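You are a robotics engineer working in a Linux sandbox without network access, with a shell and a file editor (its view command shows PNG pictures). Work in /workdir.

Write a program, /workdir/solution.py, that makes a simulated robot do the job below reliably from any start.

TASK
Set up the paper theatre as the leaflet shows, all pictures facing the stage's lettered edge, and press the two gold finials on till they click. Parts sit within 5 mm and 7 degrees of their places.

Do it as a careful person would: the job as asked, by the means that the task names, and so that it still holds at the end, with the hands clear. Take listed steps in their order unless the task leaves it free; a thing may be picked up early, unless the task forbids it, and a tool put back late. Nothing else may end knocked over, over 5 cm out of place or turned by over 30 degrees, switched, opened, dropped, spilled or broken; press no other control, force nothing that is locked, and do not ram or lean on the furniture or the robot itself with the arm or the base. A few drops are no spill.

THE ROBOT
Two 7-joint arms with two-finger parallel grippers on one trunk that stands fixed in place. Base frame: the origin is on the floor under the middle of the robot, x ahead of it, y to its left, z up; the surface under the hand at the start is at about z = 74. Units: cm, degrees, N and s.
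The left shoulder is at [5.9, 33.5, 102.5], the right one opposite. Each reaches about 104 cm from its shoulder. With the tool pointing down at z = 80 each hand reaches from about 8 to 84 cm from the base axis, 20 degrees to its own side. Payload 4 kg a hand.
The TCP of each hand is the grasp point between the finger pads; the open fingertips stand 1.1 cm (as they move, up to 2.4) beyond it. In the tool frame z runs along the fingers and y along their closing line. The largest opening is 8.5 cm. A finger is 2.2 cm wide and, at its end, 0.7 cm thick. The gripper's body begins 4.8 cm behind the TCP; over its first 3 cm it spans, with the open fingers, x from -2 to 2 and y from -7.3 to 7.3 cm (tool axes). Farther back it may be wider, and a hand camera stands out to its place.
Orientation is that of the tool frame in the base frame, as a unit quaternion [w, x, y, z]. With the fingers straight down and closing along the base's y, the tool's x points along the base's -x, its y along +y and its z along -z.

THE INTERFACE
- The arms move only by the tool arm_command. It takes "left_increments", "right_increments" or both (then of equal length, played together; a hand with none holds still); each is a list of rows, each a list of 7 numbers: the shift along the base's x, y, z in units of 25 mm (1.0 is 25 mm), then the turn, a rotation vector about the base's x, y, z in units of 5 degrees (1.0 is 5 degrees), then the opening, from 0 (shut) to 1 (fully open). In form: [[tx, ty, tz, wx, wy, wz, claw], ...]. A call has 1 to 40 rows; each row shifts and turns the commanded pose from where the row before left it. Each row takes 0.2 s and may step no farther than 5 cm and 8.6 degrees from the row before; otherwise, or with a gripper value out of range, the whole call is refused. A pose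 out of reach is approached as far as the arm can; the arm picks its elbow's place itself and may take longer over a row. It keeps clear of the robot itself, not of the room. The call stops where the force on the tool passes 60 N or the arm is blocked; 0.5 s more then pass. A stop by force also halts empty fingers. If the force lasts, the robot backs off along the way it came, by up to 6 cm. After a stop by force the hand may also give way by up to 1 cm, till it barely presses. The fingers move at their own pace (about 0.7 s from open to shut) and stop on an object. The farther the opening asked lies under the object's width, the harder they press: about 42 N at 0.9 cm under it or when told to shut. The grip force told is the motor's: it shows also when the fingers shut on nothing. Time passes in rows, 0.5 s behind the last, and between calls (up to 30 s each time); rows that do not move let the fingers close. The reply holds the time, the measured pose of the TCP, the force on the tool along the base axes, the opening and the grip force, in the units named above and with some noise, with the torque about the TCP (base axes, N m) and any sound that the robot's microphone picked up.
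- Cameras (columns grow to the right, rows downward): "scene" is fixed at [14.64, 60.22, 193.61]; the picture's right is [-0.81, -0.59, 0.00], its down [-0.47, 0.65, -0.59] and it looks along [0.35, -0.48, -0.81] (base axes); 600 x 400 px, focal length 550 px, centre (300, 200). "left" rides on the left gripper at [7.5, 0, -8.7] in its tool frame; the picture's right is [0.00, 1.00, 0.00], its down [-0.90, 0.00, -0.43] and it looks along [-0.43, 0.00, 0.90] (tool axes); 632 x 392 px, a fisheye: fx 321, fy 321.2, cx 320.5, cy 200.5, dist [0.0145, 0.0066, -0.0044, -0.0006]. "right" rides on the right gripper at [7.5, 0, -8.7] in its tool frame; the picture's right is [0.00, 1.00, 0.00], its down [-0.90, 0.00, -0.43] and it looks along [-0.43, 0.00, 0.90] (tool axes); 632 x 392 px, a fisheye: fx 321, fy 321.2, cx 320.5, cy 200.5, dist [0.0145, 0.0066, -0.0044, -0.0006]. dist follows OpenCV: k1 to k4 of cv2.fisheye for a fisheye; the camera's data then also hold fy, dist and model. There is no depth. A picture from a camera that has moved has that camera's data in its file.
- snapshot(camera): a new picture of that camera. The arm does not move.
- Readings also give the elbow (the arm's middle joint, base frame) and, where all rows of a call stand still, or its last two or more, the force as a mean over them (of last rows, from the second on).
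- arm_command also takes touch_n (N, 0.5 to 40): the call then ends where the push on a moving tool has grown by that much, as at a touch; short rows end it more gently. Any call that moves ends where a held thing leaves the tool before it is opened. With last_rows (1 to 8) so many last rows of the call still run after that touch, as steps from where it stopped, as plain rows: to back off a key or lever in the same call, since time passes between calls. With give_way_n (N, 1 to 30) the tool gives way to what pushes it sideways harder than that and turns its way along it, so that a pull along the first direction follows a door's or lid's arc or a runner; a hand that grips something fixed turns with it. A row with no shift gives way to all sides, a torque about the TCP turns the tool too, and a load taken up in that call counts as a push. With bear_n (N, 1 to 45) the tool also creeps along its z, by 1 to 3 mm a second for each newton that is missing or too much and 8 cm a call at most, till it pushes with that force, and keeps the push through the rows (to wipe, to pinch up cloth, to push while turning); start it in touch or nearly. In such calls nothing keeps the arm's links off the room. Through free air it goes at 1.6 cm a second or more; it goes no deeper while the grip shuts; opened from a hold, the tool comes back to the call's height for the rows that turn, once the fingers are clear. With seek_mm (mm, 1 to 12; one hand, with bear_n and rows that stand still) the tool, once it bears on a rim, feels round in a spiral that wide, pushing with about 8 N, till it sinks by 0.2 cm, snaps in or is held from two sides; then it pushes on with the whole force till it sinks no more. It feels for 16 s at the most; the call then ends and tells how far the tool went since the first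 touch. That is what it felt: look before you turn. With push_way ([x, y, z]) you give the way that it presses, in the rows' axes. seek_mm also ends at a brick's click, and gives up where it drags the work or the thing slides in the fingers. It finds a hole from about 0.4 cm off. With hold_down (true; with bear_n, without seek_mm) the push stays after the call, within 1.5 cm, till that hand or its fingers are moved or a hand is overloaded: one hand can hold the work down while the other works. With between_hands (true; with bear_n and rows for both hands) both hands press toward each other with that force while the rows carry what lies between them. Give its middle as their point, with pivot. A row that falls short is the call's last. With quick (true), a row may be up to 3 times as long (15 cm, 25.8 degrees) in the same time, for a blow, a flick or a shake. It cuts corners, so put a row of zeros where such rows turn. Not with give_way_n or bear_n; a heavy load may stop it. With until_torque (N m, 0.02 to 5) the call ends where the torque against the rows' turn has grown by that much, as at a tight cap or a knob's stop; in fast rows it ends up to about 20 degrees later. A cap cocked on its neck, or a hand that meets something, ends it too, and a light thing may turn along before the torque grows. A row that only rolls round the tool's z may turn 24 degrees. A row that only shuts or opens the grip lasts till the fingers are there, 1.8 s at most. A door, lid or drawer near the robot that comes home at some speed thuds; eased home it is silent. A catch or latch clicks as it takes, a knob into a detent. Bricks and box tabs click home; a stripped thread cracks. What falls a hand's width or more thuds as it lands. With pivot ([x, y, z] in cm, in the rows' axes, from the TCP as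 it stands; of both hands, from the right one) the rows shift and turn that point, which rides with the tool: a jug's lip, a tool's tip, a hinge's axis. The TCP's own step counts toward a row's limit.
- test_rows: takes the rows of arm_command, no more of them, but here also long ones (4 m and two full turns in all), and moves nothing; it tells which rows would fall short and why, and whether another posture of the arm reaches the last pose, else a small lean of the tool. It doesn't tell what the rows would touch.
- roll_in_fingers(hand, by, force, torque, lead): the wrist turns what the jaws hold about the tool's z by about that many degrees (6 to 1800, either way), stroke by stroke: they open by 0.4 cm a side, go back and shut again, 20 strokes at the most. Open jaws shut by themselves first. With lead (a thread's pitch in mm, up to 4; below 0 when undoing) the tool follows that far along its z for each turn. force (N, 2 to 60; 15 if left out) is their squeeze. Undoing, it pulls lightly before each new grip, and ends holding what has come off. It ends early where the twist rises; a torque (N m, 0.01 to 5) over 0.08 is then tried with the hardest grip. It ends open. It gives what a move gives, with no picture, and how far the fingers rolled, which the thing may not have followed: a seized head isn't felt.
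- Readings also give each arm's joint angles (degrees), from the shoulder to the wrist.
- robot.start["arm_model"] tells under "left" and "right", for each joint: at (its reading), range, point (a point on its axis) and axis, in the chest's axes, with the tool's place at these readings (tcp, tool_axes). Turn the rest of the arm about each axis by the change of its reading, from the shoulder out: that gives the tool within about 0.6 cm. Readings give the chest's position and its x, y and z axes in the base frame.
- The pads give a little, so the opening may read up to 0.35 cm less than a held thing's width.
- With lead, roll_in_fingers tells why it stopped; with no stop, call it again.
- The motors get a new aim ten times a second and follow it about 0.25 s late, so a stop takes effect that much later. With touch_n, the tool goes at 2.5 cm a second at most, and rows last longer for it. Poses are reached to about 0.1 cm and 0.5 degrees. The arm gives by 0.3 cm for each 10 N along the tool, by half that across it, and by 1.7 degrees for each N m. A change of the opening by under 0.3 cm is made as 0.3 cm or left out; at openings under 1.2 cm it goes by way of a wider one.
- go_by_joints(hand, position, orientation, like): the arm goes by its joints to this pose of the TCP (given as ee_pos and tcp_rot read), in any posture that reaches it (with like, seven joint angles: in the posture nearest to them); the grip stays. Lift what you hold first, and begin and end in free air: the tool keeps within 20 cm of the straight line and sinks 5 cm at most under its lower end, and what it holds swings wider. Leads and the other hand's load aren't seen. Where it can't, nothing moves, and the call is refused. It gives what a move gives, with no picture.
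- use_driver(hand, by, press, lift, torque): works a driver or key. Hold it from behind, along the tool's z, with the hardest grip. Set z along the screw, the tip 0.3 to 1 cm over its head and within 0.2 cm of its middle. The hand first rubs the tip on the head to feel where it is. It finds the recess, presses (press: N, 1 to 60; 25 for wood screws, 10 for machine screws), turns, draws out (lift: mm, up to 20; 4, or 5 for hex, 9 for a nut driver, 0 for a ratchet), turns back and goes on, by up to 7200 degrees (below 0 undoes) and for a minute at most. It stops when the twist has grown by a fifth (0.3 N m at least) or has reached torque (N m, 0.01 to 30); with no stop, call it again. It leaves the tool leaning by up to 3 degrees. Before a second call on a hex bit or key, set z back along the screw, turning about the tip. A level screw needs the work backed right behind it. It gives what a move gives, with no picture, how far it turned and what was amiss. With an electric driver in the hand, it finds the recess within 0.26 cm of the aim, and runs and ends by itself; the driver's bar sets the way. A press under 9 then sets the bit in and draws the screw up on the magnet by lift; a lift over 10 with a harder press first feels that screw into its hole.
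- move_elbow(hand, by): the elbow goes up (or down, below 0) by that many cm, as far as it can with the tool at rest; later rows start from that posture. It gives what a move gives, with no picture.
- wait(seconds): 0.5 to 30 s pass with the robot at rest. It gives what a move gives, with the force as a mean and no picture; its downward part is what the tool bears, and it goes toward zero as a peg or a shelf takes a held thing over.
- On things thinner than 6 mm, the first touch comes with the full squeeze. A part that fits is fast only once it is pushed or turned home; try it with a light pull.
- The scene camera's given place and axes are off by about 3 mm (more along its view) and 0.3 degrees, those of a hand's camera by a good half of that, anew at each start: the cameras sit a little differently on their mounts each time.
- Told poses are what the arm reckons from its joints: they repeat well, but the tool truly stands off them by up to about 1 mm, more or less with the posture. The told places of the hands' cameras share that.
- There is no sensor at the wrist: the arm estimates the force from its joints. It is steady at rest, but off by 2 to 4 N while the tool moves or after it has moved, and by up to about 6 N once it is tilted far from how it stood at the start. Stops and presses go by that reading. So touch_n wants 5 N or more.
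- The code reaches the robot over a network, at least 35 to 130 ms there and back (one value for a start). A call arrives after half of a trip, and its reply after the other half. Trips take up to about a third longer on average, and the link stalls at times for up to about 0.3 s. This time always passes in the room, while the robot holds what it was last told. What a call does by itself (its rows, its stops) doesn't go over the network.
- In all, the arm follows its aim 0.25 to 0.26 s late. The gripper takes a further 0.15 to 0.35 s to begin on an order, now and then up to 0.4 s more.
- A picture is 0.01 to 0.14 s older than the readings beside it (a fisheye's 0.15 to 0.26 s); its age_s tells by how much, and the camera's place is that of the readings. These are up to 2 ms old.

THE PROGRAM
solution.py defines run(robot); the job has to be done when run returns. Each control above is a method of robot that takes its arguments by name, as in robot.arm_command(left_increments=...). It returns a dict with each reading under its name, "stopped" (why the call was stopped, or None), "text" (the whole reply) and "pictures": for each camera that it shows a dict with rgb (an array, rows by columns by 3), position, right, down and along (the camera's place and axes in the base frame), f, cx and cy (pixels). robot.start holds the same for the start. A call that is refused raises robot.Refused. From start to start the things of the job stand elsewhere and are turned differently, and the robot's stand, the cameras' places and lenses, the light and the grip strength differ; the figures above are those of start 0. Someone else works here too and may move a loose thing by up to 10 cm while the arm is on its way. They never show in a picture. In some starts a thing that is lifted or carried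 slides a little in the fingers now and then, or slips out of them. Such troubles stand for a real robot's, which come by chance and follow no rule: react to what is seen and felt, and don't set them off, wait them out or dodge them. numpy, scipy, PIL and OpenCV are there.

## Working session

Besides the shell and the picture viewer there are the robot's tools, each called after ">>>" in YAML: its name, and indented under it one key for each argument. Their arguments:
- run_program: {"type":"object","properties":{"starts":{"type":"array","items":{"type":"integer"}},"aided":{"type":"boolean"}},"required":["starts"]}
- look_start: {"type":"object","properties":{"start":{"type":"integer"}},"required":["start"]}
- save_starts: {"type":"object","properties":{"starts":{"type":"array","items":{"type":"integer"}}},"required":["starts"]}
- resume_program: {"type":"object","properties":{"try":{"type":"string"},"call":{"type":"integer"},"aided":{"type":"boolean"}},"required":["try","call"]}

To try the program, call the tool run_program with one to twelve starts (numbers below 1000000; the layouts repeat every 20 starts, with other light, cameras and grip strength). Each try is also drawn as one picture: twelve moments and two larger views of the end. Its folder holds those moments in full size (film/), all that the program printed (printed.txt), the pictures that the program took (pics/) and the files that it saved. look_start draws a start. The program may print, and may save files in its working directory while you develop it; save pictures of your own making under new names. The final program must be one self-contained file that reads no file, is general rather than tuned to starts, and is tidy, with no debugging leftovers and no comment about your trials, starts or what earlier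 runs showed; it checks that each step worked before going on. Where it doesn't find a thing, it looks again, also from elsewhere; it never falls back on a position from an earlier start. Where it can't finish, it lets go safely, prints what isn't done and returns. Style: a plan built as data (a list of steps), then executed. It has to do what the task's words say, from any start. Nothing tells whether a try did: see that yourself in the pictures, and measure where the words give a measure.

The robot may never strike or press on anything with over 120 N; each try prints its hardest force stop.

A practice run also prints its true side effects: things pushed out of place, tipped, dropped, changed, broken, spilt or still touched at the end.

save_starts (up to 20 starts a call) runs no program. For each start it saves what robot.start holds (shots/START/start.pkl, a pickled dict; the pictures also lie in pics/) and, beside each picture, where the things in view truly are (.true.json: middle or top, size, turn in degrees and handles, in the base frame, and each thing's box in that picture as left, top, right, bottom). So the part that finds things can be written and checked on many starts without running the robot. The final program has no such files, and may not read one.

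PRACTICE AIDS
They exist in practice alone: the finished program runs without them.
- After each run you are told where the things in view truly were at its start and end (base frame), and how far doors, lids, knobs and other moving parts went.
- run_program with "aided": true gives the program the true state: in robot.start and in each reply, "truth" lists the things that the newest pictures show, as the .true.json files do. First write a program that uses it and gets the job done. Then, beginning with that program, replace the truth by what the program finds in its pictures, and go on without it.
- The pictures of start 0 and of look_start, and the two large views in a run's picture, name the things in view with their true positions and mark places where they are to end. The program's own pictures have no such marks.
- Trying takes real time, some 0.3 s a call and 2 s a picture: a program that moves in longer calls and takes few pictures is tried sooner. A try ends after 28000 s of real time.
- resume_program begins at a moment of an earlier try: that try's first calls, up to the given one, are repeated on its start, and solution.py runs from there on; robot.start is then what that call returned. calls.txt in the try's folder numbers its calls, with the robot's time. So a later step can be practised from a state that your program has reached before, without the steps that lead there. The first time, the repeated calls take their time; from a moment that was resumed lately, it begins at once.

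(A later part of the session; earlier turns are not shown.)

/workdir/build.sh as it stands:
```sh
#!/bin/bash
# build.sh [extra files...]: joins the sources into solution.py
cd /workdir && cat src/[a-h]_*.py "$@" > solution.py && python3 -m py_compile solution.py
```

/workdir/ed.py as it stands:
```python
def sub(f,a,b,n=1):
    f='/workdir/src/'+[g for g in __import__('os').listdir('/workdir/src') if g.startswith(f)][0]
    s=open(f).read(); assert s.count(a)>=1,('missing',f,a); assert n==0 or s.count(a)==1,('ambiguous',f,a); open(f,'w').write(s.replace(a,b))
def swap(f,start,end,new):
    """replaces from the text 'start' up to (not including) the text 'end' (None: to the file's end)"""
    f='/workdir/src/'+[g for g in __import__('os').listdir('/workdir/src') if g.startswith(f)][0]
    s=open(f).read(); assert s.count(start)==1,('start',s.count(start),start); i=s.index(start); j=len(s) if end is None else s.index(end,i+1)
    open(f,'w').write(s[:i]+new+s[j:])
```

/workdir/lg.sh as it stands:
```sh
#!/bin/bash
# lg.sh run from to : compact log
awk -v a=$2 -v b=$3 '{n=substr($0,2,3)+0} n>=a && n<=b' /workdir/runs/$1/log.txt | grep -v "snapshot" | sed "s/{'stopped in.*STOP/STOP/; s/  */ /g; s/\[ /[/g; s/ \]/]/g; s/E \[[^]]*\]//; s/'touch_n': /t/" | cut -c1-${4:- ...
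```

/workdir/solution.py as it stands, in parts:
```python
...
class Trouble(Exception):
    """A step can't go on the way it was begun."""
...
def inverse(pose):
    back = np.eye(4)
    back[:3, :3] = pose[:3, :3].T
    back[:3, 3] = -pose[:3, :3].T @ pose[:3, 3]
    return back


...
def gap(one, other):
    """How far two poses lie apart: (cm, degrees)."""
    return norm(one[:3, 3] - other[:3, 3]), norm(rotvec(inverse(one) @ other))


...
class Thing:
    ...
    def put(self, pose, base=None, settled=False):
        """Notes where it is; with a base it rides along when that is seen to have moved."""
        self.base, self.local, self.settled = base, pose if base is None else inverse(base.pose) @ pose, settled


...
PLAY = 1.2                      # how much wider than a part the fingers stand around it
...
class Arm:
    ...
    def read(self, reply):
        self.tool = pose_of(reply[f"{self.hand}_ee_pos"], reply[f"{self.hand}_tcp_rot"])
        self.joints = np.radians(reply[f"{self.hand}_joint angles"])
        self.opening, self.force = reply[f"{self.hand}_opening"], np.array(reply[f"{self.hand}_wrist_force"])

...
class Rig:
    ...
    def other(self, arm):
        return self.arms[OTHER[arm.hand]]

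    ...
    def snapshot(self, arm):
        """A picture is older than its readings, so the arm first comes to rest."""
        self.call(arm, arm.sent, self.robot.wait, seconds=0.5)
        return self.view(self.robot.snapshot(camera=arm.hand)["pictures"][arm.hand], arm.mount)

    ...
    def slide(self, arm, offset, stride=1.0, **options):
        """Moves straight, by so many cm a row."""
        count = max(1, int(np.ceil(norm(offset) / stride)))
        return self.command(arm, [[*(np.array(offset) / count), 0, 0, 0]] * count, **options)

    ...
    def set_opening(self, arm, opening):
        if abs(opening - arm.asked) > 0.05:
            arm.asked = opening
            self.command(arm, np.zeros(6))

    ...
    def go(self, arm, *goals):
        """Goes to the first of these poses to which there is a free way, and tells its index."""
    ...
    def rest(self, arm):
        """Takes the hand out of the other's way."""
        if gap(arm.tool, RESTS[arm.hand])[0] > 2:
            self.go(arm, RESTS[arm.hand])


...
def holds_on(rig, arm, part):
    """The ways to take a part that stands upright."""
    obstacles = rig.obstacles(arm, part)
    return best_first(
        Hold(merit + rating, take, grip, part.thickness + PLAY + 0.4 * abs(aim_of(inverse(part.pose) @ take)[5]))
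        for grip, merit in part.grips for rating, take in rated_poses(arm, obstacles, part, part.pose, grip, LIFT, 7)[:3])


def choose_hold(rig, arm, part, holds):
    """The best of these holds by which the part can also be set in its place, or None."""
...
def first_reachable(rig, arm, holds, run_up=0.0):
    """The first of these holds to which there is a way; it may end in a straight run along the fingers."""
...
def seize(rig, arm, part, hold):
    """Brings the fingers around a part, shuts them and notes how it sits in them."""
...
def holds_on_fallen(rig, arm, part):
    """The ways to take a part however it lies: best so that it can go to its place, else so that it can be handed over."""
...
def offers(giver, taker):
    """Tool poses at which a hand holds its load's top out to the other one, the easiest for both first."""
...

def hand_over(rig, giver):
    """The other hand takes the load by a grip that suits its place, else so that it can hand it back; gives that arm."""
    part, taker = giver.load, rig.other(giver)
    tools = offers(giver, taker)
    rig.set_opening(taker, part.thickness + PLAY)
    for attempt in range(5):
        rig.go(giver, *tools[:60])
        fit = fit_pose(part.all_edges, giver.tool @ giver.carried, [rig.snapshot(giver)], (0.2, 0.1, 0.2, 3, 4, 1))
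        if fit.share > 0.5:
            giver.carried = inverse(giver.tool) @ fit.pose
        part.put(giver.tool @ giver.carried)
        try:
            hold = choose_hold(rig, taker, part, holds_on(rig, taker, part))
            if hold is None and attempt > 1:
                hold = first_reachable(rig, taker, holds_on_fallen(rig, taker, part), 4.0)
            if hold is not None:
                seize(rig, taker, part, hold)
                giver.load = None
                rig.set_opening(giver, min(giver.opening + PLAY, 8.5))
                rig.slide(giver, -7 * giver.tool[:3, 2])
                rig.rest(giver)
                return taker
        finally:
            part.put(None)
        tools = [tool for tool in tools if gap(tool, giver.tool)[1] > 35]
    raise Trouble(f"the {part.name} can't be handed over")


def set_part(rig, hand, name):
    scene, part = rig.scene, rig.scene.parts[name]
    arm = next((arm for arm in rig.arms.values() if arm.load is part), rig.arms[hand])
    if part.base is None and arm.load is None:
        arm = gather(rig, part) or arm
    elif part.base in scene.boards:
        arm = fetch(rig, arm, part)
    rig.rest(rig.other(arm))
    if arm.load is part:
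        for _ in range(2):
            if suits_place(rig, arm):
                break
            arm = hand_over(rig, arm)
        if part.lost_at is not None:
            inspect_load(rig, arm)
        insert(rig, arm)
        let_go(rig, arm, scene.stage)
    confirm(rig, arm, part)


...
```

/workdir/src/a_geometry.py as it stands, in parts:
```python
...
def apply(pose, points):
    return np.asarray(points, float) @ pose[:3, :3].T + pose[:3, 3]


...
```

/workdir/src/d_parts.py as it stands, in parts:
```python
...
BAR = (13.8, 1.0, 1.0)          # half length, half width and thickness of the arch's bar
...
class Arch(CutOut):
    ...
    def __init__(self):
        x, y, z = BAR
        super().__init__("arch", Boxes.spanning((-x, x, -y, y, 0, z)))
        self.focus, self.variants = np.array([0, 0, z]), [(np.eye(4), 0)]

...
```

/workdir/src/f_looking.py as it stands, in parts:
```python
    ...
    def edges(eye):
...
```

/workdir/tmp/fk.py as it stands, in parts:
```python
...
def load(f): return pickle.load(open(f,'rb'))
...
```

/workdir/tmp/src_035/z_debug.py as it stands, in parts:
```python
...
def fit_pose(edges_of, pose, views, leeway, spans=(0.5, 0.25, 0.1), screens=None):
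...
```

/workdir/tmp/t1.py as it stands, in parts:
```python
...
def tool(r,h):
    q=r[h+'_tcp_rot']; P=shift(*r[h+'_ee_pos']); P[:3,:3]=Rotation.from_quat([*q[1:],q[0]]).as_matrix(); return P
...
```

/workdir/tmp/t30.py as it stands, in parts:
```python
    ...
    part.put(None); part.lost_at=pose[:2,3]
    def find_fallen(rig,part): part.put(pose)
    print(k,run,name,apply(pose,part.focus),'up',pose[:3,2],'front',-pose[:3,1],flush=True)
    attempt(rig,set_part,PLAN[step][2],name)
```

```bash
cd /workdir; cat > tmp/e.py <<'E'
from ed import *
swap('g','def hand_over(','def set_part(','''def hold_on_offer(rig, taker, part, anyhow):
    """A hold on the other hand's load. That sags, so the farther from the other's fingers, the wider these have to be."""
    def widened(holds):
        return [hold._replace(opening=min(hold.opening + gap(hold.take, rig.other(taker).tool)[0] / 6, 8.5)) for hold in holds]

    return (choose_hold(rig, taker, part, widened(holds_on(rig, taker, part)))
            or anyhow and first_reachable(rig, taker, widened(holds_on_fallen(rig, taker, part)), 4.0))


def hand_over(rig, giver):
    """The other hand takes the load by a grip that suits its place, else so that it can hand it back; gives that arm."""
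    part, taker = giver.load, rig.other(giver)
    tools = offers(giver, taker)
    rig.set_opening(taker, part.thickness + PLAY)
    for attempt in range(5):
        rig.go(giver, *tools[:60])
        fit = fit_pose(part.all_edges, giver.tool @ giver.carried, [rig.snapshot(giver)], (0.2, 0.1, 0.2, 3, 4, 1))
        if fit.share > 0.5:
            giver.carried = inverse(giver.tool) @ fit.pose
        part.put(giver.tool @ giver.carried)
        hold = hold_on_offer(rig, taker, part, attempt > 1)
        part.put(None)
        if hold:
            try:
                seize(rig, taker, part, hold)
            except Trouble:
                rig.slide(taker, -6 * taker.tool[:3, 2])
                raise
            giver.load = None
            rig.set_opening(giver, min(giver.opening + PLAY, 8.5))
            rig.slide(giver, -7 * giver.tool[:3, 2])
            rig.rest(giver)
            return taker
        tools = [tool for tool in tools if gap(tool, giver.tool)[1] > 35]
    raise Trouble(f"the {part.name} can't be handed over")


''')
sub('g','''        return [hold._replace(opening=min(hold.opening + gap(hold.take, rig.other(taker).tool)[0] / 6, 8.5)) for hold in holds]
''','''        return [hold._replace(opening=min(hold.opening + gap(hold.take, giver.tool)[0] / 6, 8.5)) for hold in holds]
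''')
sub('g','def hold_on_offer(rig, taker, part, anyhow):','def hold_on_offer(rig, giver, taker, part, anyhow):')
sub('g','hold_on_offer(rig, taker, part, attempt > 1)','hold_on_offer(rig, giver, taker, part, attempt > 1)')
E
PYTHONPATH=$PYTHONPATH:/workdir python3 tmp/e.py; python3 mkres.py 039_start209 116 6; echo 'PLAN[7:-1] = []; ATTEMPTS = 3; Backdrop.lost_at = np.array([74.0, 33.5])' >> tmp/res.py; ./build.sh; awk 'length>125{print FNR": "$0}' solution.py; ./build.sh src/z_debug.py tmp/res.py; sed -n '274,276p' runs/039_start209/calls.txt; grep "^\[116" runs/039_start209/log.txt | cut -c1-80
(timeout 280 python3 tmp/t30.py 0 8 toadstool,first_post,snail,apple_tree > tmp/o2.txt 2>&1 &)
```

```text
step 6 call 116
274 607.3 s wait
275 607.4 s snapshot
276 616.6 s arm_command
[116   607] snapshot left
[116   607] fit hand_over backdrop share 0.00 n 0 moved [0. 0. 0.] [0. 0. 0.] at
```

>>> resume_program:
  try: "039_start209"
  call: 275
  aided: true

```text
start 209: the program ran to its end; ended at 712 s after 35 calls; force stops 0; side effects: none; picture: runs/040_start209/film.png
truly, at the start (base frame, cm): theatre stage middle [59.5, -2.2, 75.5], turned 28.0 degrees; sky backdrop cut-out middle [72.4, 33.5, 82.6], turned -84.0 degrees; apple tree cut-out middle [72.9, -26.5, 80.7], turned -88.0 degrees; cottage cut-out middle [65.1, 26.1, 79.5], turned -84.0 degrees; fir tree cut-out middle [63.9, 37.0, 80.8], turned -84.0 degrees; pink flower cut-out middle [64.6, -26.7, 78.9], turned -88.0 degrees; sunflower cut-out middle [57.1, 34.8, 78.9], turned -84.0 degrees; tulip cut-out middle [58.3, 24.4, 78.8], turned -84.0 degrees; toadstool cut-out middle [50.9, 27.1, 77.2], turned -84.0 degrees; snail cut-out middle [56.1, -27.0, 77.1],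 turned -88.0 degrees; theatre post middle [74.9, -35.4, 83.9], turned -88.0 degrees; theatre post middle [67.9, -35.6, 83.9], turned -88.0 degrees; theatre arch middle [64.6, -43.5, 79.1], turned -178.0 degrees; gold finial middle [70.5, -24.0, 76.6], turned -18.0 degrees; gold finial middle [49.6, -27.5, 76.6], turned -108.0 degrees; arch parts board middle [64.4, -35.2, 75.4], turned -88.0 degrees
truly, at the end (base frame, cm): theatre stage middle [59.5, -2.2, 75.5], turned 28.0 degrees; sky backdrop cut-out middle [55.8, 5.1, 84.0], turned 28.0 degrees; apple tree cut-out middle [51.2, -1.9, 82.1], turned 28.0 degrees; cottage cut-out middle [57.5, 1.7, 80.9], turned 28.0 degrees; fir tree cut-out middle [63.9, 5.1, 82.2], turned 28.0 degrees; pink flower cut-out middle [64.7, -26.7, 78.9], turned -88.0 degrees; sunflower cut-out middle [57.1, 34.8, 78.9], turned -84.0 degrees; tulip cut-out middle [58.3, 24.4, 78.8], turned -84.0 degrees; toadstool cut-out middle [50.9, 27.1, 77.2], turned -84.0 degrees; snail cut-out middle [56.2, -27.0, 77.1], turned -88.0 degrees; theatre post middle [74.9, -35.4, 83.9], turned -88.0 degrees; theatre post middle [67.9, -35.6, 83.9], turned -88.0 degrees; theatre arch middle [64.6, -43.5, 79.1], turned -178.0 degrees; gold finial middle [70.5, -24.1, 76.6], turned -18.0 degrees; gold finial middle [49.7, -27.5, 76.6], turned -108.0 degrees; slotted scenery board middle [61.4, 32.3, 74.8], turned -84.0 degrees
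The theatre is set up.
[151   712] END cpu 4
```

```bash
cd /workdir; r=$(ls -d runs/*_start209 | tail -1); echo $r; ./lg.sh ${r#runs/} 30 400 190 | grep -v "snapshot\|fit measure_fallen" | grep "{t\|fit \|TROUBLE\|STEP" | cut -c1-190 | head -50; grep -v seize tmp/o2.txt | cut -c1-170
```

```text
runs/040_start209
[116 0] STEP 6 set_part left backdrop cpu 1
[119 610] fit hand_over backdrop share 0.00 n 0 moved [0. 0. 0.] [0. 0. 0.] at [35.15 -6.89 88.12] -114.3 [(119, [36.6, -12.2, 94.1], -113.0, 41)]
[124 630] arm_ r 2 {t12} [37.78 -16.59 99.92 79.8 35.96 20.22] F [0.1 -0.6 -1.6] op 4.33 0.0  
[134 670] fit measure backdrop share 0.88 n 240 moved [-0.01 0.01 -0.13] [0. 0.06 0.] at [35.78 -10.07 85.4] 179.8 [(134, [35.8, -10.0, 93.6], 180.0, 0)]
[139 684] fit track slab share 0.98 n 210 moved [-0.01 -0.03 0.] [0. 0. -0.09] at [59.61 -2.19 77.] 27.7 
[142 689] arm_ r 6 {t6} [55.9 5.02 92.31 -152.34 -3.36 -0.23] F [0.5 -1.3 0.4] op 0.28 25.1  
[143 692] arm_ r 15 {t12} [55.66 4.97 91.46 -152.34 0.75 0.17] F [-3.4 -3. 2.3] op 0.28 24.9  
[149 705] fit track slab share 0.47 n 267 moved [0.03 -0.02 0.] [0. 0. 0.04] at [59.64 -2.19 77.] 27.7 
[149 705] fit measure backdrop share 0.60 n 160 moved [0.15 0.09 -0.02] [0.08 -0.58 -0.19] at [55.94 5.18 75.78] 27.5 [(149, [55.8, 5.1, 84.0], 28.0, 0)]
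[149 705] STEP 7 clear_hands cpu 4
[150 709] arm_ r 8 {t20} [59.64 -2.91 100.46 -92.33 -40.02 0.01] F [1.2 -1.2 -3.8] op 1.48 0.2  
0 033_start163 toadstool [53.4 27.4 75.8] up [-0.8 -0.6  0. ] front [-0. -0. -1.]
     OK robot 111 cpu 11
1 031_start151 first post [ 54.8 -20.3  76.6] up [-0.6 -0.8 -0.1] front [-0.1 -0.1  1. ]
     OK robot 51 cpu 3
2 031_start154 snail [ 47.  -22.9  74.2] up [ 0.8 -0.6  0. ] front [ 0. -0. -1.]
     OK robot 93 cpu 18
3 031_start156 apple tree [ 60.8 -16.8  77.2] up [ 0.1 -1.   0. ] front [ 0. -0. -1.]
     OK robot 109 cpu 51
4 033_start170 toadstool [46.5 31.6 75.1] up [ 0.2  1.  -0. ] front [-0.3  0.1  0.9]
     OK robot 84 cpu 6
5 031_start149 first post [ 66.2 -27.8  76.2] up [0.1 1.  0. ] front [-0. -0.  1.]
     OK robot 74 cpu 4
6 031_start156 snail [ 52.5 -25.4  75.8] up [-0.1 -1.   0. ] front [-0. -0. -1.]
     OK robot 89 cpu 21
7 033_start171 apple tree [ 82.  -26.3  75.1] up [ 0.9 -0.5 -0.2] front [0.2 0.  1. ]
     OK robot 97 cpu 13
```

```bash
cd /workdir; pkill -f t30.py; ./build.sh && awk 'length>125{print FNR": "$0}' solution.py; rm -rf tmp/src_041; cp -r src tmp/src_041; cp solution.py tmp/solution_041.py; cat > tmp/unused.py <<'E'
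import ast,re
s=open('/workdir/solution.py').read(); t=ast.parse(s)
names=set()
for n in ast.walk(t):
    if isinstance(n,(ast.FunctionDef,ast.ClassDef)): names.add(n.name)
    if isinstance(n,ast.FunctionDef):
        st={x.id for x in ast.walk(n) if isinstance(x,ast.Name) and isinstance(x.ctx,ast.Store)}
        ld={x.id for x in ast.walk(n) if isinstance(x,ast.Name) and isinstance(x.ctx,ast.Load)}
        if st-ld-{'_'}: print('unused local',n.name,st-ld-{'_'})
for n in t.body:
    if isinstance(n,ast.Assign):
        for x in ast.walk(n.targets[0]):
            if isinstance(x,ast.Name): names.add(x.id)
    if isinstance(n,(ast.Import,ast.ImportFrom)):
        for a in n.names: names.add(a.asname or a.name)
print([n for n in names if len(re.findall(r'\b'+n+r'\b',s))<2])
import builtins
stored={x.id for x in ast.walk(t) if isinstance(x,ast.Name) and isinstance(x.ctx,ast.Store)}|{a.arg for a in ast.walk(t) if isinstance(a,ast.arg)}|names|set(dir(builtins))|{h.name for h in ast.walk(t) if isinstance(h,ast.ExceptHandler)}
print('undefined',{x.id for x in ast.walk(t) if isinstance(x,ast.Name)}-stored)
E
python3 tmp/unused.py; head -16 solution.py; grep -n "open(\|pickle\|debug\|TODO" solution.py
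```

```text
unused local edges {'x', 'y'}
['__add__']
undefined set()
"""Sets up the paper theatre: cut-outs into their slots, then posts, arch and finials.

Lengths are in cm and angles in degrees, in the robot's base frame unless a name says otherwise.
A pose is a 4 x 4 matrix. Every part has its own frame with z up and its picture facing -y.
"""
from collections import namedtuple
from contextlib import suppress
from functools import cache, cached_property, partial
from heapq import heappop, heappush
from itertools import cycle, groupby, islice, pairwise, product, starmap

import cv2
import numpy as np
from scipy.optimize import least_squares
from scipy.spatial.transform import Rotation
```

```bash
cd /workdir; cat > tmp/e.py <<'E'
from ed import *
sub('d','''        x, y, z = BAR
        sets = [super().edges(eye)]
''','''        z, sets = BAR[2], [super().edges(eye)]
''')
E
PYTHONPATH=$PYTHONPATH:/workdir python3 tmp/e.py; cp tmp/t30.py tmp/t39.py; python3 - <<'E'
s=open('/workdir/tmp/t39.py').read()
s=s.replace("def find_fallen(rig,part): part.put(pose)","def find_fallen(rig,part):\n        if part.pose is None: part.put(pose)\n        else: print('     shunted to',apply(part.pose,part.focus))")
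open('/workdir/tmp/t39.py','w').write(s)
E
(timeout 170 python3 tmp/t39.py 20 12 cottage,fir_tree,arch > tmp/o2.txt 2>&1 &); timeout 170 python3 tmp/t39.py 40 12 backdrop,tulip 2>&1 | grep -v seize | cut -c1-170; grep -v seize tmp/o2.txt | cut -c1-170
```

```text
40 031_start152 backdrop [80.4 35.4 75.7] up [-0.9  0.4  0.1] front [-0.1  0.  -1. ]
     shunted to [76.4 37.4 75.7]
     OK robot 91 cpu 6
41 031_start146 tulip [63.5 11.5 77.2] up [-0.5 -0.9  0. ] front [-0. -0. -1.]
     OK robot 106 cpu 44
42 031_start152 backdrop [73.9 32.2 75.8] up [-0.3 -0.9  0. ] front [0. 0. 1.]
     shunted to [73.9 38.2 75.8]
     OK robot 131 cpu 18
43 031_start150 tulip [58.9 21.4 75.8] up [-0.5  0.9  0. ] front [ 0. -0.  1.]
     OK robot 88 cpu 7
44 033_start176 backdrop [75.1 30.6 75.8] up [ 0.9 -0.4  0. ] front [ 0. -0. -1.]
     shunted to [75.1 40.6 75.8]
     TROUBLE the left hand has no free way robot 36 cpu 16 ['set_part', 'hand_over', 'go', 'go']
45 031_start157 tulip [60.5 18.5 75.8] up [-0.8 -0.6  0. ] front [-0. -0. -1.]
     OK robot 93 cpu 27
46 031_start151 backdrop [74.8 36.2 75.8] up [ 1.  -0.1  0. ] front [ 0. -0. -1.]
     shunted to [76.8 46.2 75.8]
     TROUBLE the left hand has no free way robot 54 cpu 18 ['set_part', 'hand_over', 'go', 'go']
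47 031_start153 tulip [55.9 18.8 75.2] up [-1.  -0.  -0.1] front [-0.  -0.5  0.9]
     TROUBLE no hand finds a grip on the fallen tulip robot 13 cpu 1 ['set_part', 'gather']
48 031_start146 backdrop [78.8 37.8 75.8] up [ 0.3 -1.   0. ] front [-0.  0.  1.]
     shunted to [76.8 39.8 75.8]
     TROUBLE the left hand has no free way robot 40 cpu 6 ['set_part', 'hand_over', 'go', 'go']
49 031_start156 tulip [56.9 -2.2 77.2] up [ 0.9 -0.3  0. ] front [ 0. -0. -1.]
     OK robot 97 cpu 18
50 033_start172 backdrop [76.5 30.4 75.8] up [-0.1  1.   0. ] front [ 0. -0.  1.]
20 031_start149 arch [ 75.9 -42.4  76.7] up [-0.9  0.3 -0.3] front [-0.2  0.1  1. ]
     OK robot 174 cpu 39
21 031_start155 cottage [59.1  0.2 77.2] up [-0.8 -0.6  0. ] front [-0. -0. -1.]
     OK robot 82 cpu 42
22 033_start177 fir tree [78.5 17.8 75.6] up [0.8 0.6 0.1] front [ 0.1 -0.3  0.9]
     TROUBLE the fallen fir tree can't be slid to where a hand can grip it robot 10 cpu 1 ['set_part', 'gather', 'shunt']
23 033_start175 arch [ 67.  -30.1  76.7] up [-0.3 -0.9 -0.3] front [-0.1 -0.2  1. ]
     OK robot 101 cpu 17
24 031_start148 cottage [67.2 23.2 75.8] up [-0.1 -1.   0. ] front [-0. -0. -1.]
     OK robot 92 cpu 14
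25 031_start150 fir tree [63.  17.9 75.8] up [-0.7  0.7  0. ] front [-0.  0. -1.]
     OK robot 106 cpu 47
26 031_start152 arch [ 57.1 -44.1  76.7] up [-0.6  0.8 -0.3] front [-0.2  0.2  1. ]
```

```bash
cd /workdir && ./build.sh && wc solution.py && awk 'length>125' solution.py && python3 tmp/unused.py; diff tmp/solution_035.py solution.py | head -400
```

```text
  2578  16228 129230 solution.py
['__add__']
undefined set()
8c8
< from functools import cache, partial
---
> from functools import cache, cached_property, partial
927a928
>     @cached_property
1003,1004c1004
<         x, y, z = BAR
<         sets = [super().edges(eye)]
---
>         z, sets = BAR[2], [super().edges(eye)]
1033a1034
>     @cached_property
1035,1038c1036,1039
<         for z, tilt in product((4, 7, 10, 14), (-110, -90, -70, -55, -42, 42, 55, 70, 90, 110)):
<             grip = grip_at(0, z, -0.3, 0, tilt, self.thickness)
<             for spin in range(0, 360, 15) if self._clears(grip) else ():
<                 yield Hold(-abs(z - 9) / 4, turn(2, spin) @ grip, grip, self.thickness + PLAY, self.thickness)
---
>         grips = [(z, grip_at(0, z, -0.3, 0, tilt, self.thickness))
>                  for z, tilt in product((4, 7, 10, 14), (-110, -90, -70, -55, -42, 42, 55, 70, 90, 110))]
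>         return [Hold(-abs(z - 9) / 4, turn(2, spin) @ grip, grip, self.thickness + PLAY, self.thickness)
>                 for z, grip in grips if self._clears(grip) for spin in range(0, 360, 15)]
1829a1831,1837
> def right_way_round(rig, part, views, pose):
>     """A card's outline may be the same from behind, so its picture has to tell which side is its front."""
>     own, turned = (fit_pose(part.edges, pose @ turn(2, flip), views, ADRIFT, screens=rig.scene.screens(part))
>                    for flip in (0, 180))
>     return turned.pose if part.name in SLOTS and turned.share > 0.6 and turned.count > own.count else pose
> 
> 
1843c1851
<             part.put(fit.pose if fit.share > 0.65 and fit.count > 70 else None)
---
>             part.put(right_way_round(rig, part, views, fit.pose) if fit.share > 0.65 and fit.count > 70 else None)
2079c2087
<               in product(range(-30, 31, 2), np.arange(-1.5, 1.6, 0.3), np.arange(-2.7, 1.6, 0.3) if flat else (0,))]
---
>               in product(range(-30, 31, 2), np.arange(-2.7, 2.8, 0.3), np.arange(-2.7, 2.5, 0.3) if flat else (0,))]
2083a2092,2093
>         if flat and part.lost_at is not None:
>             arm.carried = arm.carried @ turn(2, 180)    # what was seen may have been its back
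2165c2175
<     for hold in [*usual, *part.rescues()]:
---
>     for hold in [*usual, *part.rescues]:
2182a2193,2245
> def rescue_of(rig, arm, part):
>     """The best hold on a fallen part, with the way there; None if the hand has none."""
>     return first_reachable(rig, arm, liftable(rig, arm, part, holds_on_fallen(rig, arm, part)), 4.0)
> 
> 
> def shunts(rig, arm, part):
>     """Ways to slide a flat card to where the hand can grip it: (the spot to press on, the shift), the shortest first."""
>     ground, solids, lying = rig.scene.ground, rig.obstacles(arm, part).all, part.pose
>     centre, top = part.points.mean(0), ground(part.firm_points()).max()
>     level = turn(2, yaw_of(lying)) @ turn(0, 90 * np.sign(lying[2, 1]))
>     flat = shift(*apply(lying, centre)[:2], top + 0.15) @ level @ shift(*-centre)
>     margins = Edges.ring(np.zeros(3), 1.0, BRIGHTER, count=8).points
>     inner = part.points[(part.layer_at(part.points[:, None, ::2] + margins[:, :2]) >= 0).all(1)]
>     spots = apply(flat, inner[np.argsort(norm(inner - centre))])
> 
>     def borne(points):
>         return np.all([ground(points + margin) == top for margin in margins], 0)
> 
>     def grippable(pose):
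>         part.put(pose)
>         hold = rescue_of(rig, arm, part)
>         part.put(lying)
>         return hold is not None
> 
>     for offset in sorted(np.array(list(product(range(-12, 13, 2), range(-12, 13, 2), (0,)))), key=norm)[1:]:
>         firm = spots[borne(spots) & borne(spots + offset)]
>         if len(firm) and borne(apply(flat, centre[None]) + offset)[0]:
>             rooms = [solids.distance(apply(flat, part.points) + 0.2 * UP + step) for step in np.linspace(0, offset, 13)]
>             free = rooms[-1] > 0.3 and min(rooms) > min(0.3, rooms[0] - 0.1)
>             if free and all(grippable(shift(*end) @ flat) for end in (offset, offset - 0.8 * unit(offset))):
>                 yield firm[0] + 0.15 * UP, offset
> 
> 
> def shunt(rig, arm, part):
>     """Slides a card that lies too flat to be gripped, under the shut fingertips."""
>     rig.rest(rig.other(arm))
>     rig.set_opening(arm, 0.0)
>     others = rig.obstacles(arm, part)
>     for spot, offset in islice(shunts(rig, arm, part), 5):
>         for tilt, yaw in product((0, -15, -30), (0, 45, -45, 90, -90, 135, -135, 180)):
>             tool = tool_pose((*spot + 0.5 * UP, yaw, tilt, 0)) @ shift(z=-fingertip(0))
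>             low = [shift(*step) @ tool for step in np.linspace(0, offset, 9)]
>             free = all(others.clearance(pose, 0) > TIGHT and arm.chain.spare(pose) > 2 for pose in low)
>             route = free and rig.route(arm, raised(tool, LIFT))
>             if route and Planner(arm, others, 0).glide(route[1], [aim_of(raised(pose, LIFT)) for pose in low], TIGHT, TIGHT):
>                 rig.follow(arm, route[0])
>                 rig.slide(arm, -(LIFT + 1) * UP, 0.25, touch_n=7)
>                 rig.drive(arm, [shift(*step - 0.5 * UP) @ arm.tool for step in np.linspace(0, offset, 20)], touch_n=35)
>                 part.put(shift(*offset) @ part.pose)
>                 return rig.slide(arm, 2 * LIFT * UP)
>     raise Trouble(f"the fallen {part.name} can't be slid to where a hand can grip it")
> 
> 
2184,2191c2247,2263
<     """Picks a fallen part up with the nearer hand, or else the other one; gives that arm."""
<     for arm in (rig.nearest(part), rig.other(rig.nearest(part))):
<         rig.rest(rig.other(arm))
<         hold = first_reachable(rig, arm, liftable(rig, arm, part, holds_on_fallen(rig, arm, part)), 4.0)
<         if hold is not None:
<             part.rescued_by += (hold.grip,)
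<             pick_up(rig, arm, part, hold)
<             return arm
---
>     """Picks a fallen part up with the nearer hand, or else the other one, and gives that arm; None if it is in its place."""
>     for _ in range(3):
>         find_fallen(rig, part)
>         part.lost_at = apply(part.pose, part.focus)[:2]
>         if in_place(rig.scene, part, part.pose):
>             return part.put(part.pose, rig.scene.stage, settled=True)
>         for arm in (rig.nearest(part), rig.other(rig.nearest(part))):
>             rig.rest(rig.other(arm))
>             hold = rescue_of(rig, arm, part)
>             if hold is not None:
>                 part.rescued_by += (hold.grip,)
>                 pick_up(rig, arm, part, hold)
>                 return arm
>         if not isinstance(part, CutOut) or abs(part.pose[2, 1]) < 0.93:
>             break
>         shunt(rig, rig.nearest(part), part)
>         part.lost_at = apply(part.pose, part.focus)[:2]
2198c2270,2271
<     for (x, y, z), *angles in product(((40, 0, 98), (44, -5, 103)), range(0, 360, 20), range(-90, 91, 18), range(-60, 61, 20)):
---
>     spots = ((40, 0, 98), (44, -5, 103))
>     for (x, y, z), *angles in product(spots, range(0, 360, 20), range(-90, 91, 18), range(-60, 61, 20)):
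2207a2281,2289
> def hold_on_offer(rig, giver, taker, part, anyhow):
>     """A hold on the other hand's load. That sags, so the farther from the other's fingers, the wider these have to be."""
>     def widened(holds):
>         return [hold._replace(opening=min(hold.opening + gap(hold.take, giver.tool)[0] / 6, 8.5)) for hold in holds]
> 
>     return (choose_hold(rig, taker, part, widened(holds_on(rig, taker, part)))
>             or anyhow and first_reachable(rig, taker, widened(holds_on_fallen(rig, taker, part)), 4.0))
> 
> 
2219,2223c2301,2304
<         try:
<             hold = choose_hold(rig, taker, part, holds_on(rig, taker, part))
<             if hold is None and attempt > 1:
<                 hold = first_reachable(rig, taker, holds_on_fallen(rig, taker, part), 4.0)
<             if hold is not None:
---
>         hold = hold_on_offer(rig, giver, taker, part, attempt > 1)
>         part.put(None)
>         if hold:
>             try:
2225,2231c2306,2313
<                 giver.load = None
<                 rig.set_opening(giver, min(giver.opening + PLAY, 8.5))
<                 rig.slide(giver, -7 * giver.tool[:3, 2])
<                 rig.rest(giver)
<                 return taker
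<         finally:
<             part.put(None)
---
>             except Trouble:
>                 rig.slide(taker, -6 * taker.tool[:3, 2])
>                 raise
>             giver.load = None
>             rig.set_opening(giver, min(giver.opening + PLAY, 8.5))
>             rig.slide(giver, -7 * giver.tool[:3, 2])
>             rig.rest(giver)
>             return taker
2240,2244c2322
<         find_fallen(rig, part)
<         part.lost_at = apply(part.pose, part.focus)[:2]
<         if in_place(scene, part, part.pose):
<             return part.put(part.pose, scene.stage, settled=True)
<         arm = gather(rig, part)
---
>         arm = gather(rig, part) or arm
```

```bash
cd /workdir && sed -n 2140,2420p solution.py; cat tmp/t39.py
```

```text
def seen_in_place(rig, part, view):
    """Whether this view shows the part in its place; notes how it stands there."""
    stage = rig.scene.stage
    for guess in (stage.pose @ PLACES[part.name], part.pose):
        pose = measure(rig, part, [view], guess, np.maximum(part.leeway, (0.3, 0.1, 0.3, 2.5, 3, 0)))
        if in_place(rig.scene, part, pose):
            part.put(pose, stage, settled=True)
            return True
    return False


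def views_in_stage(rig, arm, part, distance):
    """Up to three views of a part that stands in the stage, from different sides."""
    stage, view = rig.scene.stage, None
    ahead = front_of(stage.pose) - toward_arm(arm, part.pose) if isinstance(part, CutOut) else 0
    for view in islice(views_of(rig, arm, part, np.add(ahead, (0, 35, -35, 70, -70)), 52, distance), 3):
        track(rig, stage, view)
        yield view
    if view is None:
        raise Unseen(f"the {arm.hand} hand can't get a view of the {part.name}")


def confirm(rig, arm, part):
    if not any(seen_in_place(rig, part, view) for view in views_in_stage(rig, arm, part, 20)):
        part.lose(part.pose)
        raise Trouble(f"the {part.name} isn't seen in its place")


def holds_on_fallen(rig, arm, part):
    """The ways to take a part however it lies: best so that it can go to its place, else so that it can be handed over."""
    obstacles, place, holds = rig.obstacles(arm, part), rig.scene.place_of(part), []
    usual = [Hold(merit, variant @ grip, grip, part.thickness + PLAY)
             for variant, cost in part.variants if not cost for grip, merit in part.grips]
    others = [apply(hold.take, Gripper.at(hold.opening).points) for hold in usual[::3]]
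    for hold in [*usual, *part.rescues]:
        take, width = part.pose @ hold.take, hold.opening - PLAY
        if take[2, 2] > 0.1 or arm.chain.spare(raised(take, 5)) < LEAST_SPARE or arm.chain.ease(take) < 6:
            continue
        room = min(obstacles.clearance(take @ shift(z=-back), width + play) + play / 8
                   for back, play in ((0, 0), (0, PLAY), (2, PLAY)))
        if room < TIGHT:
            continue
        if hold.pinch <= part.thickness and rated_poses(arm, obstacles, part, place, hold.grip, part.depth + 1, 2):
            freedom = 5.0
        else:
            freedom = min(np.median([Gripper.at(width).boxes.moved(hold.grip).distance(points) for points in others]), 2.0)
        if freedom > 0.4:
            failures = sum(gap(hold.grip, grip)[0] < 1.2 for grip in part.rescued_by)
            holds.append(hold._replace(merit=hold.merit + min(room, 1) + freedom - 2 * take[2, 2] - failures, take=take))
    return best_first(holds)


def rescue_of(rig, arm, part):
    """The best hold on a fallen part, with the way there; None if the hand has none."""
    return first_reachable(rig, arm, liftable(rig, arm, part, holds_on_fallen(rig, arm, part)), 4.0)


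def shunts(rig, arm, part):
    """Ways to slide a flat card to where the hand can grip it: (the spot to press on, the shift), the shortest first."""
    ground, solids, lying = rig.scene.ground, rig.obstacles(arm, part).all, part.pose
    centre, top = part.points.mean(0), ground(part.firm_points()).max()
    level = turn(2, yaw_of(lying)) @ turn(0, 90 * np.sign(lying[2, 1]))
    flat = shift(*apply(lying, centre)[:2], top + 0.15) @ level @ shift(*-centre)
    margins = Edges.ring(np.zeros(3), 1.0, BRIGHTER, count=8).points
    inner = part.points[(part.layer_at(part.points[:, None, ::2] + margins[:, :2]) >= 0).all(1)]
    spots = apply(flat, inner[np.argsort(norm(inner - centre))])

    def borne(points):
        return np.all([ground(points + margin) == top for margin in margins], 0)

    def grippable(pose):
        part.put(pose)
        hold = rescue_of(rig, arm, part)
        part.put(lying)
        return hold is not None

    for offset in sorted(np.array(list(product(range(-12, 13, 2), range(-12, 13, 2), (0,)))), key=norm)[1:]:
        firm = spots[borne(spots) & borne(spots + offset)]
        if len(firm) and borne(apply(flat, centre[None]) + offset)[0]:
            rooms = [solids.distance(apply(flat, part.points) + 0.2 * UP + step) for step in np.linspace(0, offset, 13)]
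            free = rooms[-1] > 0.3 and min(rooms) > min(0.3, rooms[0] - 0.1)
            if free and all(grippable(shift(*end) @ flat) for end in (offset, offset - 0.8 * unit(offset))):
                yield firm[0] + 0.15 * UP, offset


def shunt(rig, arm, part):
    """Slides a card that lies too flat to be gripped, under the shut fingertips."""
    rig.rest(rig.other(arm))
    rig.set_opening(arm, 0.0)
    others = rig.obstacles(arm, part)
    for spot, offset in islice(shunts(rig, arm, part), 5):
        for tilt, yaw in product((0, -15, -30), (0, 45, -45, 90, -90, 135, -135, 180)):
            tool = tool_pose((*spot + 0.5 * UP, yaw, tilt, 0)) @ shift(z=-fingertip(0))
            low = [shift(*step) @ tool for step in np.linspace(0, offset, 9)]
            free = all(others.clearance(pose, 0) > TIGHT and arm.chain.spare(pose) > 2 for pose in low)
            route = free and rig.route(arm, raised(tool, LIFT))
            if route and Planner(arm, others, 0).glide(route[1], [aim_of(raised(pose, LIFT)) for pose in low], TIGHT, TIGHT):
                rig.follow(arm, route[0])
                rig.slide(arm, -(LIFT + 1) * UP, 0.25, touch_n=7)
                rig.drive(arm, [shift(*step - 0.5 * UP) @ arm.tool for step in np.linspace(0, offset, 20)], touch_n=35)
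                part.put(shift(*offset) @ part.pose)
                return rig.slide(arm, 2 * LIFT * UP)
    raise Trouble(f"the fallen {part.name} can't be slid to where a hand can grip it")


def gather(rig, part):
    """Picks a fallen part up with the nearer hand, or else the other one, and gives that arm; None if it is in its place."""
    for _ in range(3):
        find_fallen(rig, part)
        part.lost_at = apply(part.pose, part.focus)[:2]
        if in_place(rig.scene, part, part.pose):
            return part.put(part.pose, rig.scene.stage, settled=True)
        for arm in (rig.nearest(part), rig.other(rig.nearest(part))):
            rig.rest(rig.other(arm))
            hold = rescue_of(rig, arm, part)
            if hold is not None:
                part.rescued_by += (hold.grip,)
                pick_up(rig, arm, part, hold)
                return arm
        if not isinstance(part, CutOut) or abs(part.pose[2, 1]) < 0.93:
            break
        shunt(rig, rig.nearest(part), part)
        part.lost_at = apply(part.pose, part.focus)[:2]
    raise Trouble(f"no hand finds a grip on the fallen {part.name}")


def offers(giver, taker):
    """Tool poses at which a hand holds its load's top out to the other one, the easiest for both first."""
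    side, rated = giver.side, []
    spots = ((40, 0, 98), (44, -5, 103))
    for (x, y, z), *angles in product(spots, range(0, 360, 20), range(-90, 91, 18), range(-60, 61, 20)):
        tool = tool_pose((x, side * y, z, *angles))
        top = tool @ giver.carried @ grip_at(0, giver.load.points[:, 2].max(), 3, 0, 0, 0)
        if top[2, 2] < -0.3 and side * tool[1, 2] < 0.1 and side * top[1, 2] > -0.3:
            ease = min(giver.chain.ease(tool), taker.chain.ease(top))
            if ease > 12:
                rated.append((min(ease, 35) / 15 - tool[2, 2] - top[2, 2] - side * (tool - top)[1, 2] / 2 - x / 8, tool))
    return [tool for _, tool in best_first(rated)]


def hold_on_offer(rig, giver, taker, part, anyhow):
    """A hold on the other hand's load. That sags, so the farther from the other's fingers, the wider these have to be."""
    def widened(holds):
        return [hold._replace(opening=min(hold.opening + gap(hold.take, giver.tool)[0] / 6, 8.5)) for hold in holds]

    return (choose_hold(rig, taker, part, widened(holds_on(rig, taker, part)))
            or anyhow and first_reachable(rig, taker, widened(holds_on_fallen(rig, taker, part)), 4.0))


def hand_over(rig, giver):
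    """The other hand takes the load by a grip that suits its place, else so that it can hand it back; gives that arm."""
    part, taker = giver.load, rig.other(giver)
    tools = offers(giver, taker)
    rig.set_opening(taker, part.thickness + PLAY)
    for attempt in range(5):
        rig.go(giver, *tools[:60])
        fit = fit_pose(part.all_edges, giver.tool @ giver.carried, [rig.snapshot(giver)], (0.2, 0.1, 0.2, 3, 4, 1))
        if fit.share > 0.5:
            giver.carried = inverse(giver.tool) @ fit.pose
        part.put(giver.tool @ giver.carried)
        hold = hold_on_offer(rig, giver, taker, part, attempt > 1)
        part.put(None)
        if hold:
            try:
                seize(rig, taker, part, hold)
            except Trouble:
                rig.slide(taker, -6 * taker.tool[:3, 2])
                raise
            giver.load = None
            rig.set_opening(giver, min(giver.opening + PLAY, 8.5))
            rig.slide(giver, -7 * giver.tool[:3, 2])
            rig.rest(giver)
            return taker
        tools = [tool for tool in tools if gap(tool, giver.tool)[1] > 35]
    raise Trouble(f"the {part.name} can't be handed over")


def set_part(rig, hand, name):
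    scene, part = rig.scene, rig.scene.parts[name]
    arm = next((arm for arm in rig.arms.values() if arm.load is part), rig.arms[hand])
    if part.base is None and arm.load is None:
        arm = gather(rig, part) or arm
    elif part.base in scene.boards:
        arm = fetch(rig, arm, part)
    rig.rest(rig.other(arm))
    if arm.load is part:
        for _ in range(2):
            if suits_place(rig, arm):
                break
            arm = hand_over(rig, arm)
        if part.lost_at is not None:
            inspect_load(rig, arm)
        insert(rig, arm)
        let_go(rig, arm, scene.stage)
    confirm(rig, arm, part)


def sight_posts(rig, hand):
    """The posts have play in their holes: sees from two sides how each of them leans."""
    arm, stage = rig.arms[hand], rig.scene.stage
    rig.rest(rig.other(arm))
    for post in map(rig.scene.parts.get, POSTS):
        views = list(islice(views_of(rig, arm, post, (-45, 45, -110, 110), 48, 20), 2))
        for view in views[-1:]:
            track(rig, stage, view)
        pose = measure(rig, post, views, rig.scene.place_of(post), post.leeway)
        if pose is None:
            raise Trouble(f"the {post.name} doesn't stand in its place")
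        post.put(pose, stage)


# ---------------------------------------------------------------- the finials

STANDING_TILT = 72              # how far the tool may tilt to stand a finial up on the table
MOST_ASKEW = 21                 # how far off plumb a finial may be let go and still right itself

# Spots in front of the robot that are tried for setting a thing down, and aims from which the table is searched.
FREE_SPOTS = [(x, y, TABLE_Z) for x, y in product((36, 32, 40), (-28, -22, -34, -40))]
FINIAL_SEARCH = [(x, y, 100, yaw, tilt, 0) for x, y, yaw, tilt in
                 ((58, -32, 0, 0), (72, -36, 0, 15), (58, -42, 60, 0), (66, -18, -60, 0),
                  (42, -28, 0, 0), (44, 0, 0, 0), (66, 10, 0, 10))]


def find_finial(rig, arm, part):
    """Finds a loose finial, and sees from close by how it lies."""
    searches = iter(FINIAL_SEARCH)
    while part.pose is None:
        aim = next(searches, None)
        if aim is None:
            raise Trouble(f"the {part.name} is nowhere to be seen")
        hover(rig, arm, aim)
        spot_finials(rig, [rig.snapshot(arm)])
    sides = views_of(rig, arm, part, (-50, 40, 130, -140, -95, 85) if part.pose[0, 3] > 45 else (-110, 150, 70, -60), 58, 17)
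    views = list(islice(sides, 1))
    known = part.pose
    spot_finials(rig, views)
    part.put(known if part.pose is None else part.pose)
    views += islice(sides, 1)
    part.put(measure_finial(rig, part, views, part.pose[:3, 3]) if views else None)
    if part.pose is None:
        raise Trouble(f"the {part.name} isn't where it was seen")


def askew(grip, most_tilt):
    """How far from plumb a finial held so stays, with the tool tilted by up to so much and its camera on top."""
    x, y, z = -grip[2, :3]
    slant = np.degrees(np.arctan2(x, z))
    return np.hypot(wrap(slant - np.clip(slant, -most_tilt, 10)), np.degrees(np.arcsin(y)))


def holds_on_ball(rig, arm, part):
    """The ways to take a finial however it lies; first those by which it can be stood up."""
    obstacles, socket, holds = rig.obstacles(arm, part), -part.pose[:3, 2], []
    bearing = np.degrees(np.arctan2(socket[1], socket[0]))
    for swerve, tilt in product(range(0, 360, 10), (-30, -15, 0, 8, 16, 24, 32)):
        at_ball = tool_pose((*part.pose[:3, 3], bearing + swerve, tilt, 0))
        ease = arm.chain.ease(at_ball)
        if arm.chain.spare(raised(at_ball, LIFT + 2)) < LEAST_SPARE + 0.1 or ease < 6:
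            continue
        x, y, z = socket @ at_ball[:3, :3]
        opening = 2 * max(BALL_RADIUS, BALL_HEIGHT * abs(y) + COLLAR_RADIUS * np.hypot(x, z)) + PLAY
        for beyond, aside in ((0.7, 0), (0.5, 0), (0.35, 0), (0.5, 0.55), (0.5, -0.55), (0.2, 0), (0.5, 0.8), (0.5, -0.8)):
            take = at_ball @ shift(aside, 0, beyond - fingertip(part.thickness))
            if obstacles.clearance(take, opening) > TIGHT + 0.03:
                grip = inverse(part.pose) @ take
                merit = 4 * min(beyond, 0.6) - 2 * abs(aside) - 3 * abs(y) + min(ease / 30, 1) - abs(tilt) / 60
                stands = askew(grip, STANDING_TILT) < MOST_ASKEW - 1
                holds.append(Hold(merit + stands * (4 - askew(grip, STANDING_TILT - 10) / 15), take, grip, opening))
                break
    return best_first(holds)


def take_finial(rig, arm, part):
    """Picks a finial up; if it stands upright, so that it can go on to its peg."""
    rig.set_opening(arm, 8.5)
    find_finial(rig, arm, part)
    hold = choose_hold(rig, arm, part, holds_on(rig, arm, part)) if part.pose[2, 2] > 0.99 else None
    hold = hold or first_reachable(rig, arm, liftable(rig, arm, part, holds_on_ball(rig, arm, part)))
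    if hold is None:
        raise Trouble(f"the {arm.hand} hand finds no grip for the {part.name}")
"""synthetic fallen parts: t30.py seed count name,name"""
exec(open('/workdir/tmp/fk.py').read())
from scipy.optimize import minimize
seed,count=int(ARGS[0]),int(ARGS[1]); names=ARGS[2].split(',')
runs=sorted(r.split('/')[-1] for r in glob.glob('/workdir/runs/03[13]_start*'))
_print=print
def lying(rig,part,rs):
    sc=rig.scene; b,l=sc.home_of(part); home=apply(b.pose@l,part.focus); place=apply(sc.place_of(part),part.focus)
    for _ in range(200):
        t=0 if rs.rand()<.6 else rs.rand(); spot=(home*(1-t)+place*t)[:2]+rs.randn(2)*5
        com=part.points.mean(0); pts=part.points if not isinstance(part,CutOut) else np.concatenate([part.points+(0,s*.15,0) for s in(-1,1)])
        base=turn(2,rs.uniform(0,360))@turn(0,rs.choice([-90,90]))@shift(*-com)
        def pose(v):
            P=shift(*spot,0)@nudge((0,0,0,v[0],v[1],0))@base; q=apply(P,pts); return raised(P,(sc.ground(q)-q[:,2]).max())
        v=minimize(lambda v:apply(pose(v),com)[2],(0,0),method='Nelder-Mead',options=dict(initial_simplex=[(0,0),(5,0),(0,5)],xatol=.1,fatol=.005)).x
        P=pose(v); q=apply(P,pts)
        if bulk_of(sc.standing(part)).distance(q)>.2 and bulk_of([sc.leaflet]).distance(q)>.2 and q[:,1].min()>sc.wall and np.abs(v).max()<40: return P
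for k in range(seed,seed+count):
    rs=np.random.RandomState(k); name=names[k%len(names)]; name=name.replace('_',' ')
    step=[i for i,s in enumerate(PLAN) if s[-1]==name][0]
    while True:
        run=runs[rs.randint(len(runs))]; f=sorted(glob.glob(f'/workdir/runs/{run}/step{step:02d}_*'))
        if f: break
    rig=at(run,load(f[0])); part=rig.scene.parts[name]; pose=lying(rig,part,rs)
    if pose is None: continue
    part.put(None); part.lost_at=pose[:2,3]
    def find_fallen(rig,part):
        if part.pose is None: part.put(pose)
        else: print('     shunted to',apply(part.pose,part.focus))
    print(k,run,name,apply(pose,part.focus),'up',pose[:3,2],'front',-pose[:3,1],flush=True)
    attempt(rig,set_part,PLAN[step][2],name)
```

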